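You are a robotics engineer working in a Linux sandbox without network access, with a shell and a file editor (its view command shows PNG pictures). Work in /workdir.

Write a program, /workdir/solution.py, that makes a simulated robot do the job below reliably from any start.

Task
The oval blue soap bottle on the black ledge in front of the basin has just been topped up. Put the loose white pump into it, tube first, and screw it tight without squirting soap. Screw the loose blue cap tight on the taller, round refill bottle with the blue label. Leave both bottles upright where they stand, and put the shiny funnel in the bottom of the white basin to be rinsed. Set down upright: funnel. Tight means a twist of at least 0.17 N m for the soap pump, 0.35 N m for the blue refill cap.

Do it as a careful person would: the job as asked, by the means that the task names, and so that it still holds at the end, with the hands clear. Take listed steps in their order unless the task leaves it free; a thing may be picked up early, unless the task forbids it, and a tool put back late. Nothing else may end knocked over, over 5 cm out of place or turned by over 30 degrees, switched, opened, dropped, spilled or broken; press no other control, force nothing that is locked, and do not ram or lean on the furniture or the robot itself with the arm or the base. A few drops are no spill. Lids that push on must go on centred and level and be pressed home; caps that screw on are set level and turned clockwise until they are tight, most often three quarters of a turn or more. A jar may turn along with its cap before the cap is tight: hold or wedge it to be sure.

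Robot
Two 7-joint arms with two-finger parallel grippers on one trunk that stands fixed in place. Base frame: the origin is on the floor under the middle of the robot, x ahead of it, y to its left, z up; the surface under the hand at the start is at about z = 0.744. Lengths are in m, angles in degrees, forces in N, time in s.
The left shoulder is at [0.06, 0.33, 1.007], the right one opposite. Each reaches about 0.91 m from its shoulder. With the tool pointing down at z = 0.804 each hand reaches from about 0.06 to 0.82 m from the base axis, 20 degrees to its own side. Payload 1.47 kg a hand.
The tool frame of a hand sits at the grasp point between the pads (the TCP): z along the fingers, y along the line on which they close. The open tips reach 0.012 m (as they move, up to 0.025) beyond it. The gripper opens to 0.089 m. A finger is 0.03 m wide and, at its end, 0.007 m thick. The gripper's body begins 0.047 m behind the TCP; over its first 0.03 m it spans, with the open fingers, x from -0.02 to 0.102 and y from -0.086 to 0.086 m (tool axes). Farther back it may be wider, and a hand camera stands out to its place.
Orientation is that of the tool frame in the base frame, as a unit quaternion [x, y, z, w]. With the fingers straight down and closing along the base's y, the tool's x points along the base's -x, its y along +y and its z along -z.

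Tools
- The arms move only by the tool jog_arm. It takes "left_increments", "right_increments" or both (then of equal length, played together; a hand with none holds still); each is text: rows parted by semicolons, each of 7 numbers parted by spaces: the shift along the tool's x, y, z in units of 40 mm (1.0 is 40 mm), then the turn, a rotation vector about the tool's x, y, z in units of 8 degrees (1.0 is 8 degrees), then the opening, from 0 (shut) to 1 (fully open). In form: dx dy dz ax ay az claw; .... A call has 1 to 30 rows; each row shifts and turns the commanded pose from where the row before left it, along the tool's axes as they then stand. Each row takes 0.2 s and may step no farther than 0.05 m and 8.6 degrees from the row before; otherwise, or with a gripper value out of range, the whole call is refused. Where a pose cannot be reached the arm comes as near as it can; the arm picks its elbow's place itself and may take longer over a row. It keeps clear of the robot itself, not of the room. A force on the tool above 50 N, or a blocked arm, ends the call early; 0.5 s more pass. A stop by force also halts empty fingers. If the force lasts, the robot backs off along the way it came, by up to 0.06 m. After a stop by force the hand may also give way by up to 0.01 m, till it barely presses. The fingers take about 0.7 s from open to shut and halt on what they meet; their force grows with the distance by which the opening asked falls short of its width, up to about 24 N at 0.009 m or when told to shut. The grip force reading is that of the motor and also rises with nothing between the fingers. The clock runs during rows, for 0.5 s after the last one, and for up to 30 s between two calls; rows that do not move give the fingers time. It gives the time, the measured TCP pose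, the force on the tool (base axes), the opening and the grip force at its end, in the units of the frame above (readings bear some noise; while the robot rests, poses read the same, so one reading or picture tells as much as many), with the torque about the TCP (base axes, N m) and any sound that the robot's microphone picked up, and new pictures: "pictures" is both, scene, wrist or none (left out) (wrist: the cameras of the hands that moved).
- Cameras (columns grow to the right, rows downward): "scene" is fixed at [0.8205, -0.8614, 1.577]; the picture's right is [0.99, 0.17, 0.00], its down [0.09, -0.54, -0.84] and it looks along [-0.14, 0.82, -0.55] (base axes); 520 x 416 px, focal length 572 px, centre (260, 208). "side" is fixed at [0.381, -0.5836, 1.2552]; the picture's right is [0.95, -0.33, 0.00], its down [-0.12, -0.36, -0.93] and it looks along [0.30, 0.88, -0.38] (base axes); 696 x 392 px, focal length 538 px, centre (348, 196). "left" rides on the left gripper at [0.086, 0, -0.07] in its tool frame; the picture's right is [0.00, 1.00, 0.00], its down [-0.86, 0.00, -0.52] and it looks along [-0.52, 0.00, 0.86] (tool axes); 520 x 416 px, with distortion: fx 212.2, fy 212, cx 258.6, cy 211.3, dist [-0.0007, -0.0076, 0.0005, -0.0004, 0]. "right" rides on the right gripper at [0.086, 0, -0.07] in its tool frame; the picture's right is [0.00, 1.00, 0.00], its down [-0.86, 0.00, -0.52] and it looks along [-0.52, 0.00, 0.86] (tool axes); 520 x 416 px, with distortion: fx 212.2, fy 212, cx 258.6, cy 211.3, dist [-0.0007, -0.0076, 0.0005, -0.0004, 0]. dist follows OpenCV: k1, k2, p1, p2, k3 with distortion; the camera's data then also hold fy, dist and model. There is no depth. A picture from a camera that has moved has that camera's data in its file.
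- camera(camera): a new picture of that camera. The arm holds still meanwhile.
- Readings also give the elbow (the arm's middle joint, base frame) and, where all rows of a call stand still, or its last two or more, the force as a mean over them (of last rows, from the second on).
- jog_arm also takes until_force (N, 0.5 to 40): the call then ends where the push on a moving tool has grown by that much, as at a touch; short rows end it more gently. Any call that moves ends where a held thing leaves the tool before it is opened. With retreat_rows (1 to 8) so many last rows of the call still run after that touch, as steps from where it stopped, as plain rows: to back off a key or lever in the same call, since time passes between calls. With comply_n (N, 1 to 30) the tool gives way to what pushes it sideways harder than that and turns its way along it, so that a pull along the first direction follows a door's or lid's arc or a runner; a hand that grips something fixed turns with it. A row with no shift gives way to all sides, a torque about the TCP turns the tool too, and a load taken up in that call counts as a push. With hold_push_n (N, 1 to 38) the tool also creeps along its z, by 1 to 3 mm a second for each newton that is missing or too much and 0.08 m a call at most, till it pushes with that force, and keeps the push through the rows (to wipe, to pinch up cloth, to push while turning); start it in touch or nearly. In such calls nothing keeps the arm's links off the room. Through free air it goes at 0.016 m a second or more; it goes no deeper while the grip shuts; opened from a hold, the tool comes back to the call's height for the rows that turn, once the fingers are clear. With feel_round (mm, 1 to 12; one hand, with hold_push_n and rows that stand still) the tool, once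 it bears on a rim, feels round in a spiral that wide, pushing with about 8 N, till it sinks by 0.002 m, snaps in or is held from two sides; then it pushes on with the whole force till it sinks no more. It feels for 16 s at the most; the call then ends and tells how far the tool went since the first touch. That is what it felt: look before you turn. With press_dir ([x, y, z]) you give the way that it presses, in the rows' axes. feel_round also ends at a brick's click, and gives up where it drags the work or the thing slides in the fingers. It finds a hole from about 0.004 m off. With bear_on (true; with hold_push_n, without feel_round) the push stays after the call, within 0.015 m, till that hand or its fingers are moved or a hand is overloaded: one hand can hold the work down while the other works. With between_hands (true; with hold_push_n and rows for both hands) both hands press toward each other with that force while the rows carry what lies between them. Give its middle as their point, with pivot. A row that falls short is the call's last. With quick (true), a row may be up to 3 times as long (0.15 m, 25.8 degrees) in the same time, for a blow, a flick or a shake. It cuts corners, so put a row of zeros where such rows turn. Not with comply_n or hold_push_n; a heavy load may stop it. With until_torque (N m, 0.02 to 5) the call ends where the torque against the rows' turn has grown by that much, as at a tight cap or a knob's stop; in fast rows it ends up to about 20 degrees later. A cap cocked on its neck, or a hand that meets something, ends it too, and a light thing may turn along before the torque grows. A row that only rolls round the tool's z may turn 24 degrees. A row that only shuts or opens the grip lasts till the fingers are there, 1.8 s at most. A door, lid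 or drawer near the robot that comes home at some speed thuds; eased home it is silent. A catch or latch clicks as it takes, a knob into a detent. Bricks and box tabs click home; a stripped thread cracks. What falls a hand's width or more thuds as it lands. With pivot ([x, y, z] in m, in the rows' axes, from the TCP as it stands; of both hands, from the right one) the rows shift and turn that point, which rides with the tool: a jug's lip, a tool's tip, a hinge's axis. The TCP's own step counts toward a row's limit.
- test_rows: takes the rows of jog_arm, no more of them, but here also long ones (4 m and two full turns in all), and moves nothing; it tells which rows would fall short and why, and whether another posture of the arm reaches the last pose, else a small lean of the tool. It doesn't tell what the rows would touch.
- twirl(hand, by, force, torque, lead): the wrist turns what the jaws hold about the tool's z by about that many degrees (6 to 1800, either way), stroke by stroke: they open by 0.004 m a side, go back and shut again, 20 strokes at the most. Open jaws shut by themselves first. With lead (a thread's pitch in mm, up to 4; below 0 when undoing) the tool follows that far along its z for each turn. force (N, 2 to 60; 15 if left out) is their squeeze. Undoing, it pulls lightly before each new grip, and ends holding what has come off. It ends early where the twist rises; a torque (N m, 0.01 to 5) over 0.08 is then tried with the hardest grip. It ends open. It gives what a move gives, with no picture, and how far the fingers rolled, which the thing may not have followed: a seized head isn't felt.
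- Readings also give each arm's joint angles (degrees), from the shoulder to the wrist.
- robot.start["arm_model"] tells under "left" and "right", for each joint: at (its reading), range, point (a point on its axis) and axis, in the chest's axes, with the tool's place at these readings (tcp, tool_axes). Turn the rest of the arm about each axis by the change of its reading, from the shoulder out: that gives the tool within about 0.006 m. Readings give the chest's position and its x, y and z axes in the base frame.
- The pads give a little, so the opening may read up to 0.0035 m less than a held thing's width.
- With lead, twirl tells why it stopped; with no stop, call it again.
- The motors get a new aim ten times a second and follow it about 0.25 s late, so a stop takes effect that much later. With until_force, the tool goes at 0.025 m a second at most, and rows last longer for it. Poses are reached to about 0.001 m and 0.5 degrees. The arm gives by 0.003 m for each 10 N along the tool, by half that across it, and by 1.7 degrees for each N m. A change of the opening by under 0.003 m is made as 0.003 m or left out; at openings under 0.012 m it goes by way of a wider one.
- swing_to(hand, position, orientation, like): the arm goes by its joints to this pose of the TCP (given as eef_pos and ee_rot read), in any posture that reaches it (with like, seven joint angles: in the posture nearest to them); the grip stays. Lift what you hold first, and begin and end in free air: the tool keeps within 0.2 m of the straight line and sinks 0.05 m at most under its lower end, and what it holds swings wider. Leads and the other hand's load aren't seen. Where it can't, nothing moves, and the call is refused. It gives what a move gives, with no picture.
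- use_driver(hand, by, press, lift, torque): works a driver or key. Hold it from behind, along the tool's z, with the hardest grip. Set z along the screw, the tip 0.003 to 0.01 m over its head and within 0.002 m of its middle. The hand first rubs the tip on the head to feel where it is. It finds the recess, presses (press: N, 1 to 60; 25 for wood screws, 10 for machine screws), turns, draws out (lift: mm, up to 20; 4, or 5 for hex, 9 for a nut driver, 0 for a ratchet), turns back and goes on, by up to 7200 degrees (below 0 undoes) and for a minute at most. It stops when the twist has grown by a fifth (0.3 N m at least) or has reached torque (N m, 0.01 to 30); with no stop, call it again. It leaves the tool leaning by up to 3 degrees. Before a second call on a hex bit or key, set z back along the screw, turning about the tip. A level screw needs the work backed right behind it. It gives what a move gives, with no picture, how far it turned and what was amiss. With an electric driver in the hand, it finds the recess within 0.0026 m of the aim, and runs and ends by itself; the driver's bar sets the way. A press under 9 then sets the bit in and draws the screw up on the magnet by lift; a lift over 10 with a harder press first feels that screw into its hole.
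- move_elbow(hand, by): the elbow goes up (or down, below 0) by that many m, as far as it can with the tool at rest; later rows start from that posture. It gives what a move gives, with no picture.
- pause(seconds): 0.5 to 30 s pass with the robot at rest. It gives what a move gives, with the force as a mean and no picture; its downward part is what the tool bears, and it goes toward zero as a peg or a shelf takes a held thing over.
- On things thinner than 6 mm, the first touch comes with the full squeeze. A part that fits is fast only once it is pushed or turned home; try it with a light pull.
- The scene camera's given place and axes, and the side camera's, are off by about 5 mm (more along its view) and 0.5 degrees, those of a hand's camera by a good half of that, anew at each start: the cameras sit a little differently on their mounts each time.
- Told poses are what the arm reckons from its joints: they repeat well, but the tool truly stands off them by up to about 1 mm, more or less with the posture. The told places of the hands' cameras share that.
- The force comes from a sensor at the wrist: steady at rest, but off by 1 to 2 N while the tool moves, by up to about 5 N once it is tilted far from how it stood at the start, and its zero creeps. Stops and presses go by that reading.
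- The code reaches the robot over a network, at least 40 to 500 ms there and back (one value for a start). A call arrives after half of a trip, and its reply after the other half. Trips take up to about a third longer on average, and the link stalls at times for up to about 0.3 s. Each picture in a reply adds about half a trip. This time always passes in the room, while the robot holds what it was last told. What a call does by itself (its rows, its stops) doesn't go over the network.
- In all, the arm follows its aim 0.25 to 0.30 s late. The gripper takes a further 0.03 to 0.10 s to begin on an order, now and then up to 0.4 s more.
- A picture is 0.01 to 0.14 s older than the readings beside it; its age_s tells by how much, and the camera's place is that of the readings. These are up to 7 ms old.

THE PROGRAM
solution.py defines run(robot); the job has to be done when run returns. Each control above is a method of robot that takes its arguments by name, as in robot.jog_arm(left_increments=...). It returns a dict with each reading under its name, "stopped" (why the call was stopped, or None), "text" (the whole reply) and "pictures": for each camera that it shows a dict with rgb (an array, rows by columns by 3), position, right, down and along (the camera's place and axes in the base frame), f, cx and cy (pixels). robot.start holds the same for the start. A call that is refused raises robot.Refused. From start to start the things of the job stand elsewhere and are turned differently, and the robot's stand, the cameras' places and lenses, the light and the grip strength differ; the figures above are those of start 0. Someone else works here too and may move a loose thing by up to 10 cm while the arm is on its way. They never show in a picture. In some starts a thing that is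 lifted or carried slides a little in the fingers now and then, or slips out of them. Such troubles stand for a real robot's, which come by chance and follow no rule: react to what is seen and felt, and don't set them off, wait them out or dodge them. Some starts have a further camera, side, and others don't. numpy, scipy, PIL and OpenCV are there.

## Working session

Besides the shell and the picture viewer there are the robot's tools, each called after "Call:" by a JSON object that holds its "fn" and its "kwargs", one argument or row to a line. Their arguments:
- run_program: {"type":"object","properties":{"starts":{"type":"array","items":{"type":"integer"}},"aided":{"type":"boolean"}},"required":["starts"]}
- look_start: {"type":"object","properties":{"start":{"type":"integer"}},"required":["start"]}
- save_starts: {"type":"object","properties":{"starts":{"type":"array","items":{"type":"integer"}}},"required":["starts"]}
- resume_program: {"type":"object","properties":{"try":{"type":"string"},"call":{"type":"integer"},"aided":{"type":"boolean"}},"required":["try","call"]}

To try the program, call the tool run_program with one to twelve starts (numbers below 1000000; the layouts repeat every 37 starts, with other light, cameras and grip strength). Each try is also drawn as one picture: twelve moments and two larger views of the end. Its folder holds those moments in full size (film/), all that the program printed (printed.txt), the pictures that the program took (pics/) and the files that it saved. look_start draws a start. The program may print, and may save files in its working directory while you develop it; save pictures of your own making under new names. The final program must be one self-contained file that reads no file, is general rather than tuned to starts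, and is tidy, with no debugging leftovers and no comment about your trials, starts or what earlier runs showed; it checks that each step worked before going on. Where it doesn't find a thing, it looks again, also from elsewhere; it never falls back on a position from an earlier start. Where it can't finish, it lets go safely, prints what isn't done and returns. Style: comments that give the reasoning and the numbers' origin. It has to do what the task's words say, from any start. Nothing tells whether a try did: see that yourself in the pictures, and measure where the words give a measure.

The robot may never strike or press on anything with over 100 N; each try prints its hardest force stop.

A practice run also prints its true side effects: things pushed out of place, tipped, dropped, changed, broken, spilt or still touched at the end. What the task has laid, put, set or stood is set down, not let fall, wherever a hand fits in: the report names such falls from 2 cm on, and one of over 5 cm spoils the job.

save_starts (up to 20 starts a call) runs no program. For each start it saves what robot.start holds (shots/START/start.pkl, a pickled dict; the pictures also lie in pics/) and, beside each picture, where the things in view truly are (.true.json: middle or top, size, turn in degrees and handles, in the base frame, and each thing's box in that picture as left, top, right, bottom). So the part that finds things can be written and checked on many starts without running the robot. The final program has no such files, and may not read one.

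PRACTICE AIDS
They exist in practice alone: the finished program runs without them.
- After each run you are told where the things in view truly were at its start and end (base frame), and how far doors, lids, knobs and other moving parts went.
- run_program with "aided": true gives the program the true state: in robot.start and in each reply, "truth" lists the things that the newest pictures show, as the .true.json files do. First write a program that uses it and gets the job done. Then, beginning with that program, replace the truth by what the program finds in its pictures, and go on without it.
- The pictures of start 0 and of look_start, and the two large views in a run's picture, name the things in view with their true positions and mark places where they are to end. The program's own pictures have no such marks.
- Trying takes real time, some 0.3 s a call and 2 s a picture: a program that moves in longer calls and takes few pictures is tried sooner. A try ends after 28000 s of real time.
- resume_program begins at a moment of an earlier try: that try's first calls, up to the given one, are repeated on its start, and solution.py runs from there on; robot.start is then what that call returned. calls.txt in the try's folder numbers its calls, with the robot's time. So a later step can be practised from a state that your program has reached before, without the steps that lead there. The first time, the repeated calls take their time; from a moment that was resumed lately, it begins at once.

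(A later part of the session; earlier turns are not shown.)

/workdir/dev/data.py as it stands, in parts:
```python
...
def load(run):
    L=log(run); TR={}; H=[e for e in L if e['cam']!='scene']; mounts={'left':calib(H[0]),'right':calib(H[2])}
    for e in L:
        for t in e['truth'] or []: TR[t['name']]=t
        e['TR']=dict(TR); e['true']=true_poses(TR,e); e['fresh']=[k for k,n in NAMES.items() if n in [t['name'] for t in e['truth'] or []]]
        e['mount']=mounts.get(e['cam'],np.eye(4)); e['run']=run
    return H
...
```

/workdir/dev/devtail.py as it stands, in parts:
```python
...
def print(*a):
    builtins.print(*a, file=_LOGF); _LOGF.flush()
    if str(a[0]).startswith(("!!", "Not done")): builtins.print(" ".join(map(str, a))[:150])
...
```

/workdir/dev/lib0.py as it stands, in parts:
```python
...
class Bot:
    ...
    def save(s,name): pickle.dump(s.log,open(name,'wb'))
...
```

View /workdir/runs/057_start35/film.png

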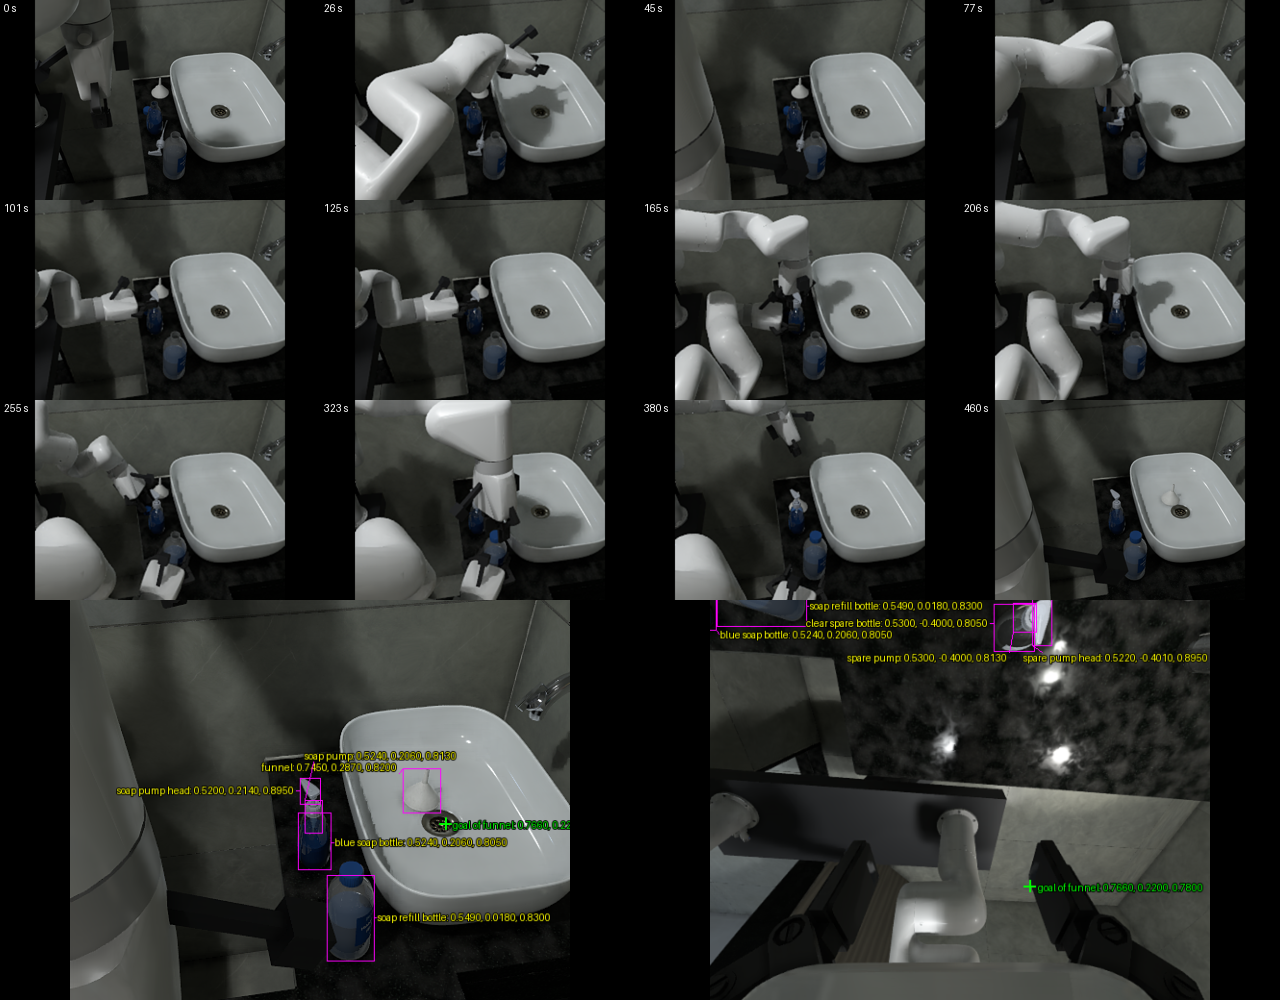

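View /workdir/runs/057_start36/film.png

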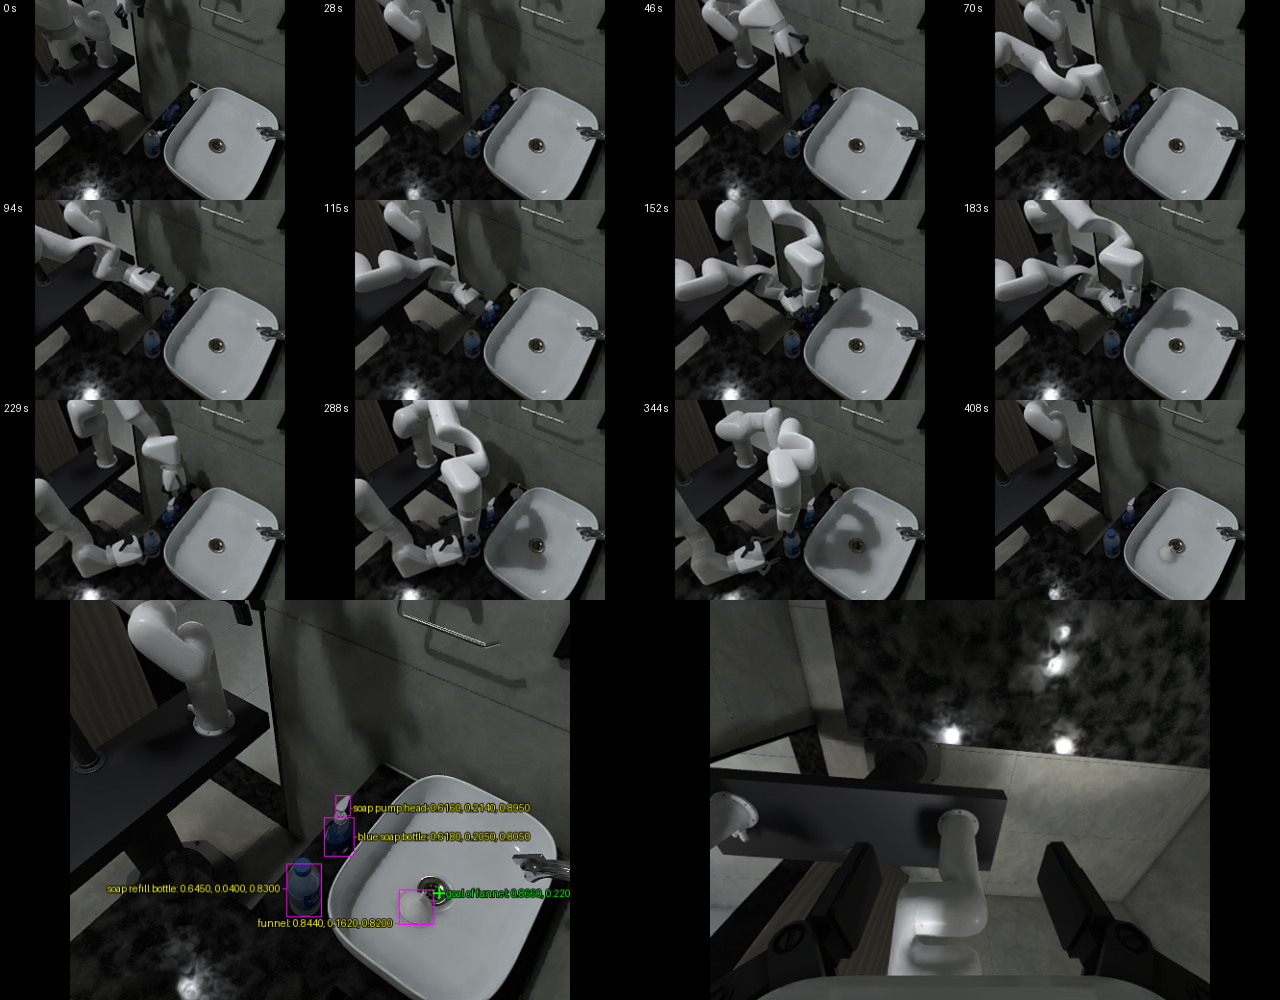

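```bash
cd /workdir && head -c 1500 runs/057_start35/calls.txt; echo; echo ...; sed -n 195,258p runs/057_start35/calls.txt | cut -c1-170; echo; for d in runs/056_* runs/057_*; do echo "$d $(cmp -s $d/solution.py solution.py && echo same) slips:$(grep -ci 'slip\|left the\|thud\|crack' $d/calls.txt) notdone:$(grep -c 'Not done' $d/printed.txt)"; done; ls runs/057_start35/pics | head
```

```text
1 4.6 s swing_to
2 8.2 s swing_to
3 9.6 s jog_arm
4 13.3 s jog_arm
5 14.1 s jog_arm
6 14.2 s camera
7 14.4 s camera
8 16.0 s swing_to
9 17.6 s swing_to
10 19.2 s swing_to
11 20.4 s jog_arm
12 26.3 s jog_arm
13 27.9 s jog_arm
14 27.9 s camera
15 28.1 s camera
16 31.0 s swing_to
17 33.5 s swing_to
18 35.3 s swing_to
19 37.0 s swing_to
20 38.7 s swing_to
21 40.3 s swing_to
22 41.1 s jog_arm
23 41.2 s camera
24 43.0 s swing_to
25 44.6 s swing_to
26 46.3 s swing_to
27 47.7 s swing_to
28 49.0 s swing_to
29 50.8 s swing_to
30 53.3 s swing_to
31 54.9 s jog_arm
32 54.9 s camera
33 63.2 s jog_arm
34 64.8 s swing_to
35 66.3 s swing_to
36 67.2 s jog_arm
37 67.2 s camera
38 69.7 s jog_arm
39 69.8 s camera
40 71.3 s jog_arm
41 72.3 s jog_arm
42 76.6 s jog_arm
43 78.2 s swing_to
44 79.7 s swing_to
45 81.1 s swing_to
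46 82.0 s jog_arm
47 82.0 s camera
48 83.0 s jog_arm
49 83.0 s camera
50 85.2 s jog_arm
51 85.3 s camera
52 88.0 s jog_arm
53 88.1 s camera
54 90.6 s jog_arm
55 90.7 s camera
56 91.8 s jog_arm
57 91.9 s camera
58 92.8 s jog_arm
59 95.2 s jog_arm
60 101.4 s jog_arm
61 103.0 s jog_arm
62 103.9 s jog_arm
63 104.0 s camera
64 104.9 s jog_arm
65 107.2 s jog_arm
66 113.4 s jog_arm
67 115.0 s jog_arm
68 115.8 s jog_arm
69 115.8 s camera
70 116.8 s jog_arm
71 119.2 s jog_arm
72 125.4 s jog_arm
73 126.8 s jog_arm
74 127.6 s jog_arm
75 127.7 s camera
76 128.6 s jog_arm
77 128.7 s camera
78 129.6 s jog_arm
79 131.9 s jog_arm
80 138.2 s jog_arm
81 141.0 s jog_arm
82 141.0 s camera
83 142.2 
...
195 349.9 s jog_arm
196 351.1 s jog_arm
197 353.2 s jog_arm
198 354.4 s jog_arm
199 355.6 s jog_arm
200 356.8 s jog_arm
201 358.1 s jog_arm
202 359.9 s jog_arm
203 360.9 s jog_arm
204 361.9 s jog_arm
205 363.1 s jog_arm
206 363.2 s camera
207 369.9 s jog_arm
208 375.8 s jog_arm
209 376.6 s jog_arm
210 376.7 s camera
211 379.8 s jog_arm
212 381.2 s swing_to
213 382.7 s swing_to
214 386.8 s jog_arm
215 388.6 s swing_to
216 390.6 s swing_to
217 392.4 s swing_to
218 394.0 s swing_to
219 395.3 s swing_to
220 396.9 s swing_to
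221 398.5 s swing_to
222 400.2 s swing_to
223 401.0 s jog_arm
224 401.1 s camera
225 402.7 s swing_to
226 404.2 s swing_to
227 405.7 s swing_to
228 407.0 s swing_to
229 408.3 s swing_to
230 410.1 s swing_to
231 412.6 s swing_to
232 414.2 s jog_arm
233 414.2 s camera
234 419.8 s swing_to
235 421.2 s swing_to
236 422.7 s swing_to
237 423.5 s jog_arm
238 423.6 s camera
239 426.6 s jog_arm
240 426.7 s camera
241 428.4 s jog_arm
242 429.4 s jog_arm
243 433.8 s jog_arm
244 436.0 s swing_to
245 438.5 s swing_to
246 439.3 s jog_arm
247 440.9 s jog_arm
248 445.8 s jog_arm
249 445.9 s camera
250 447.2 s jog_arm
251 448.4 s jog_arm
252 448.4 s camera
253 450.7 s jog_arm
254 452.9 s swing_to
255 454.2 s swing_to
256 456.0 s swing_to
257 457.6 s swing_to
258 459.5 s swing_to

runs/056_start20 same slips:0 notdone:0
runs/056_start21 same slips:0 notdone:0
runs/056_start22 same slips:0 notdone:0
runs/056_start23 same slips:0 notdone:0
runs/056_start24 same slips:0 notdone:0
runs/056_start25 same slips:0 notdone:0
runs/056_start26 same slips:0 notdone:0
runs/056_start27 same slips:0 notdone:0
runs/056_start28 same slips:0 notdone:0
runs/056_start29 same slips:0 notdone:0
runs/056_start30 same slips:0 notdone:0
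runs/056_start31 same slips:0 notdone:0
runs/057_start32 same slips:0 notdone:0
runs/057_start33 same slips:0 notdone:0
runs/057_start34 same slips:0 notdone:0
runs/057_start35 same slips:0 notdone:0
runs/057_start36 same slips:0 notdone:0
000_left.json
000_left.png
000_right.json
000_right.png
000_scene.json
000_scene.png
000_side.json
000_side.png
008_left.json
008_left.png
```

```bash
cd /workdir && cat > /tmp/sheet.py <<'EOF'
import glob, json, numpy as np
from PIL import Image, ImageDraw
ds = sorted(glob.glob('runs/056_*') + glob.glob('runs/057_*'))
W = 300
sheet = Image.new('RGB', (5 * W, 4 * W))
for i, d in enumerate(ds):
    im = Image.open(sorted(glob.glob(d + '/film/*.png'))[-1]).convert('RGB')
    c = json.load(open(d + '/pics/000_scene.json'))
    st = int(d.split('start')[1])
    bx = {23: .866, 36: .866, 25: .816, 31: .816}.get(st, .766)
    P = np.array([bx - .14, .19, .82]) - np.array(c['position'])
    z = P @ c['along']; k = im.width / 520
    u, v = k * (c['cx'] + c['f'] * (P @ c['right']) / z), k * (c['cy'] + c['f'] * (P @ c['down']) / z)
    h = k * c['f'] * .24 / z
    t = im.crop((int(u - h), int(v - h), int(u + h), int(v + h))).resize((W, W), Image.LANCZOS)
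    t = Image.fromarray((255 * (np.asarray(t) / 255.) ** .7).astype('uint8'))
    ImageDraw.Draw(t).text((4, 4), str(st), fill='yellow')
    sheet.paste(t, (i % 5 * W, i // 5 * W))
sheet.save('dev/final_ends.png')
EOF
python3 /tmp/sheet.py; for s in 056_start20 056_start21 056_start22 056_start24 057_start33 057_start34 057_start35; do echo "$s: $(ls runs/$s/pics | grep png | grep -v '^000' | sed 's/.png//; s/_left/L/; s/_right/R/' | tail -22 | tr '\n' ' ')"; done
```

```text
056_start20: 114R 153L 154R 170R 180R 188L 190L 201L 202R 204L 205R 207L 208R 213L 214R 223L 224R 243R 249L 251L 261L 264L 
056_start21: 142R 151L 153L 164L 166R 168L 169R 173L 174R 184L 185R 195L 196R 215R 221L 223L 239L 249R 254L 256L 267L 270L 
056_start22: 167L 175L 176R 178L 179R 182L 183R 191L 192R 203L 204R 226R 233L 235L 250L 259R 268L 271L 285L 287L 299L 302L 
056_start24: 130R 141R 151L 153L 163L 164R 166L 167R 172L 173R 181L 182R 193L 194R 213R 221L 236L 245R 250L 253L 263L 266L 
057_start33: 144R 148R 154L 156L 166L 167R 169L 170R 174L 175R 183L 184R 199L 200R 212R 220L 236L 245R 248L 251L 260L 263L 
057_start34: 145R 148R 156L 158L 169L 170R 172L 173R 178L 179R 187L 188R 199L 200R 217R 224L 239L 248R 253L 255L 265L 268L 
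057_start35: 150R 161R 170L 173L 180L 181R 184L 185R 189L 190R 201L 202R 215L 216R 241R 245L 261L 270R 276L 278L 288L 291L 
```

View /workdir/dev/final_ends.png

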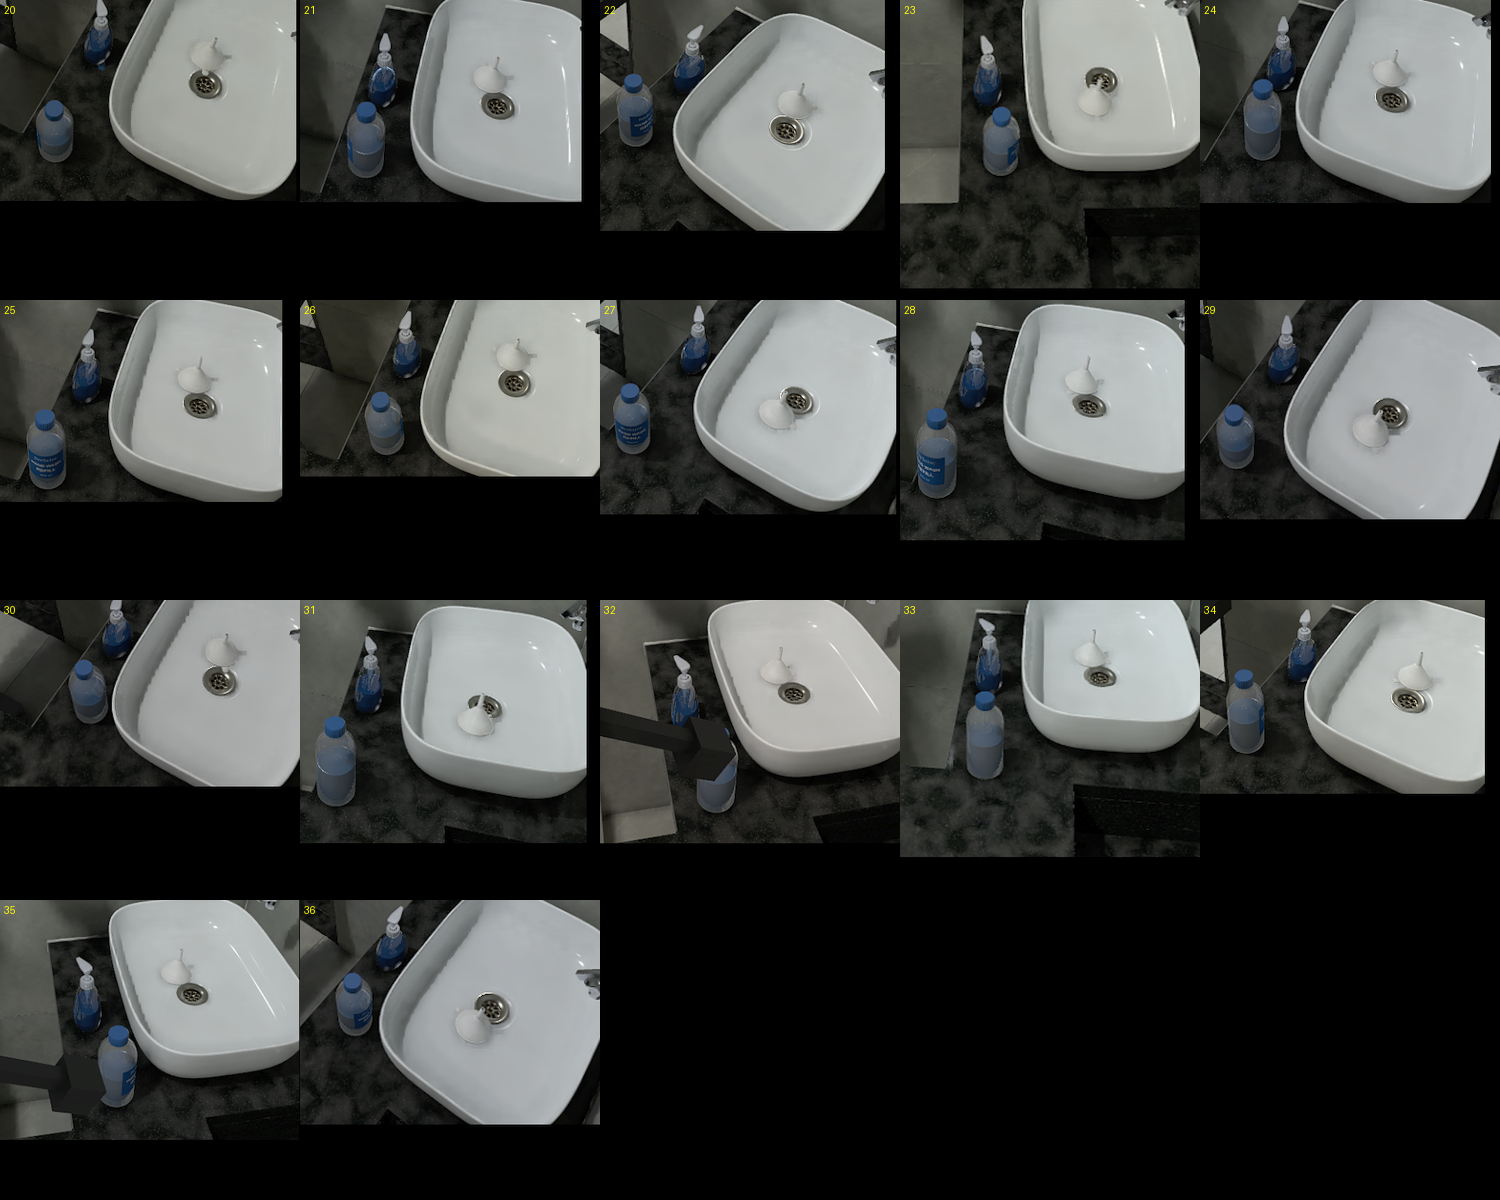

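```bash
cd /workdir && cat > /tmp/sheet2.py <<'EOF'
import glob, os, numpy as np
from PIL import Image, ImageDraw
rows = []
for d in sorted(glob.glob('runs/056_*') + glob.glob('runs/057_*')):
    pics = sorted(p for p in glob.glob(d + '/pics/*.png') if not os.path.basename(p).startswith('000'))
    seq = ''.join('L' if 'left' in p else 'R' for p in pics)
    print(d[-2:], seq[-12:], len(pics))
    if seq[-6:] == 'LRLLLL' and seq[-7] == 'L':
        rows.append((d[-2:], pics[-8:-5] + pics[-4:-3]))
W, H = 325, 260
sheet = Image.new('RGB', (4 * W, len(rows) * H))
for r, (s, ps) in enumerate(rows):
    for c, p in enumerate(ps):
        t = Image.open(p).convert('RGB').resize((W, H), Image.LANCZOS)
        t = Image.fromarray((255 * (np.asarray(t) / 255.) ** .7).astype('uint8'))
        ImageDraw.Draw(t).text((4, 4), s + ' ' + os.path.basename(p), fill='yellow')
        sheet.paste(t, (c * W, r * H))
sheet.save('dev/final_refind.png'); print([s for s, _ in rows])
EOF
python3 /tmp/sheet2.py
```

```text
20 RLRLRLRRLLLL 40
21 RLRRLLLRLLLL 46
22 RRLLLRLLLLLL 51
23 RLRLRLRRLLLL 41
24 LRLRRLLRLLLL 42
25 RLRLRLRRLLLL 41
26 RLRLRLRRLLLL 39
27 RLRLRLRRLLLL 41
28 RLRLRLRRLLLL 41
29 RLRLRLRRLLLL 41
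30 RLRLRLRRLLLL 43
31 RLRLRLRRLLLL 41
32 RLRLRLRRLLLL 42
33 LRLRRLLRLLLL 44
34 LRLRRLLRLLLL 44
35 LRLRRLLRLLLL 46
36 RLRLRLRRLLLL 39
['21', '24', '33', '34', '35']
```

View /workdir/dev/final_refind.png

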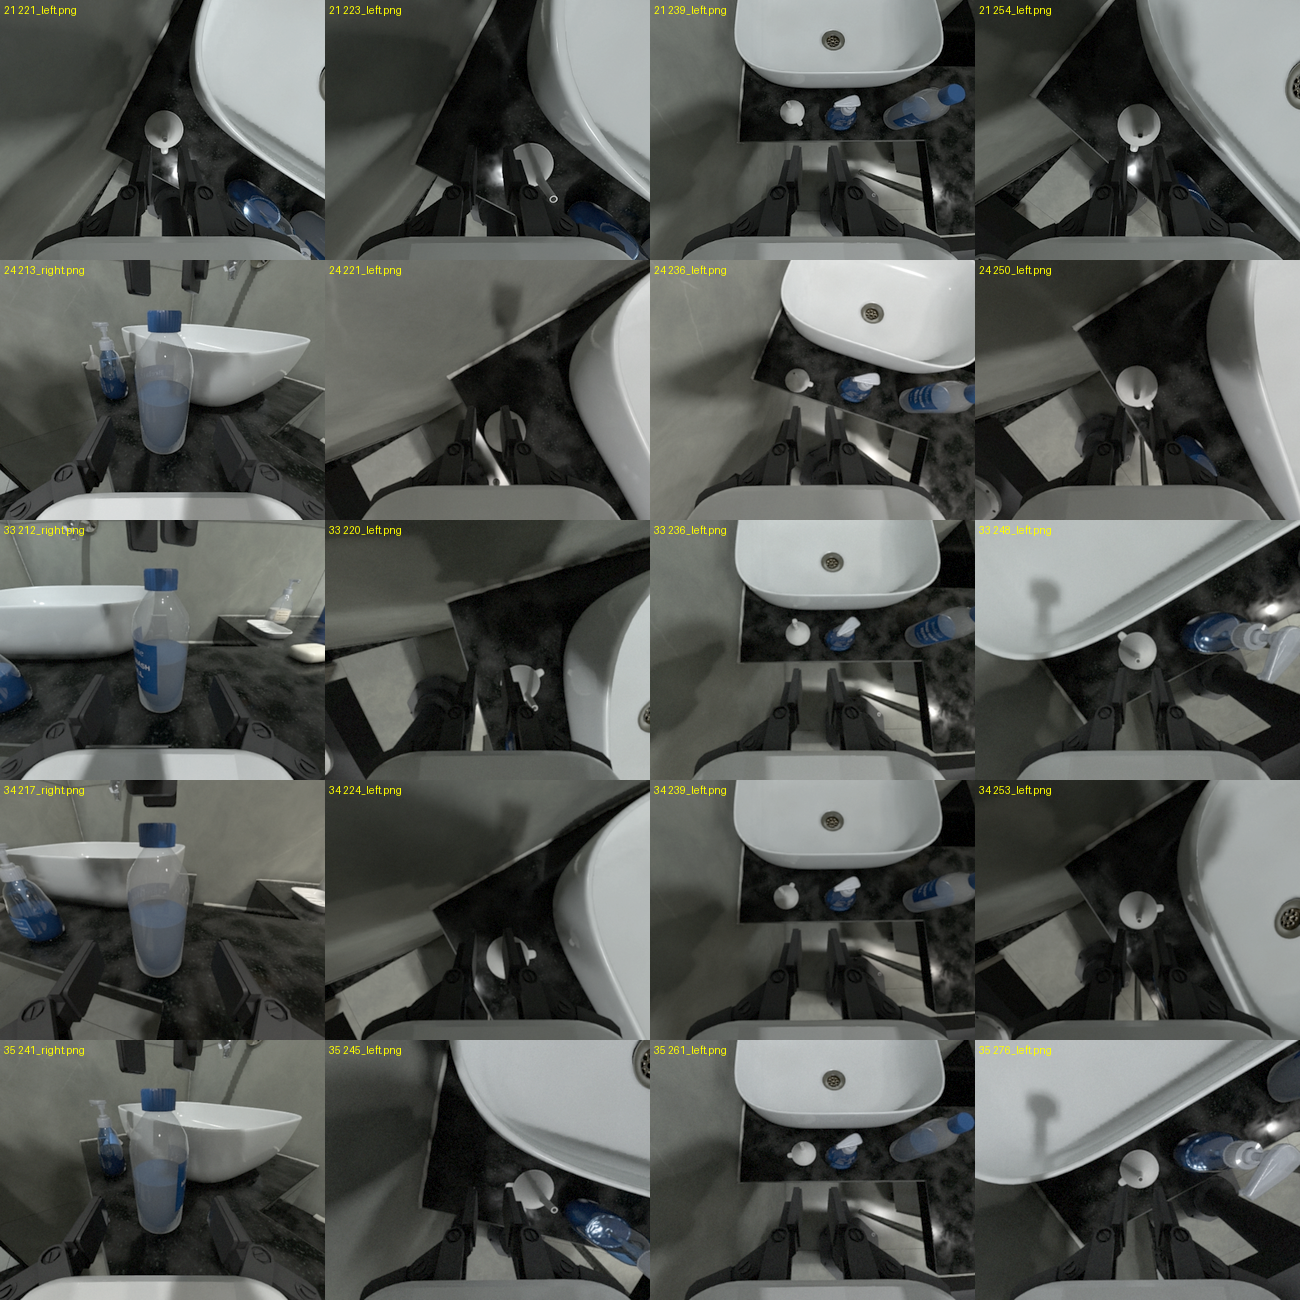

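```bash
cd /workdir && python3 - <<'EOF'
import numpy as np
from PIL import Image, ImageDraw
names = ['233_left','235_left','250_left','268_left','271_left','285_left','287_left','302_left']
W,H=325,260
s=Image.new('RGB',(4*W,2*H))
for i,n in enumerate(names):
    t=Image.open('runs/056_start22/pics/%s.png'%n).convert('RGB').resize((W,H),Image.LANCZOS)
    t=Image.fromarray((255*(np.asarray(t)/255.)**.7).astype('uint8'))
    ImageDraw.Draw(t).text((4,4),n,fill='yellow'); s.paste(t,(i%4*W,i//4*H))
s.save('dev/final_22.png')
EOF
md5sum solution.py; awk 'length>120' solution.py | wc -l
```

```text
ff4136a36a65890d1d021692c2c08d2a  solution.py
0
```

View /workdir/dev/final_22.png

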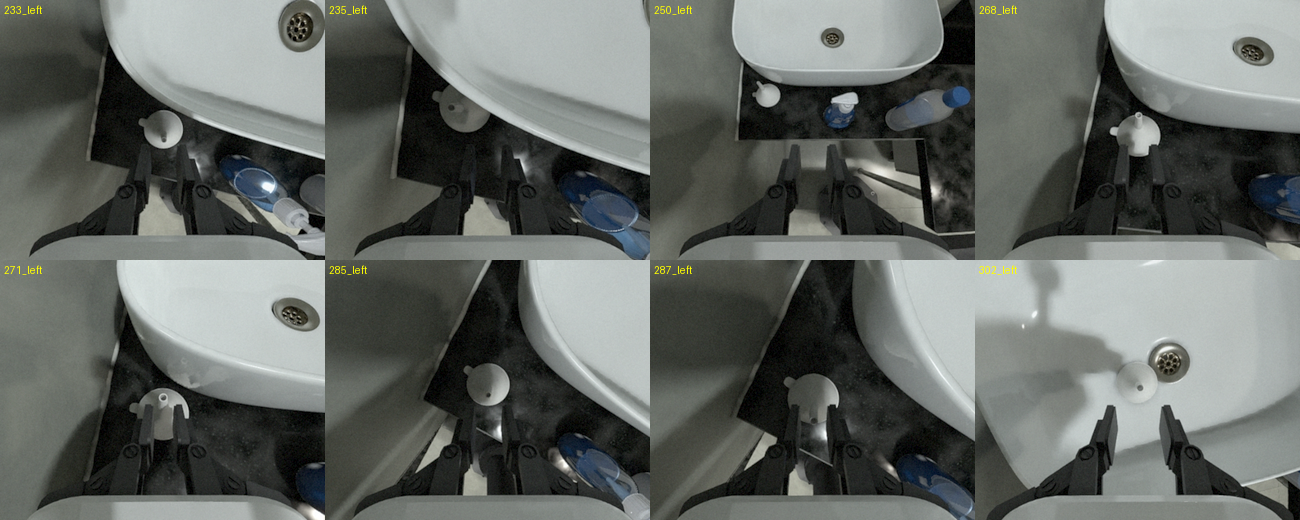

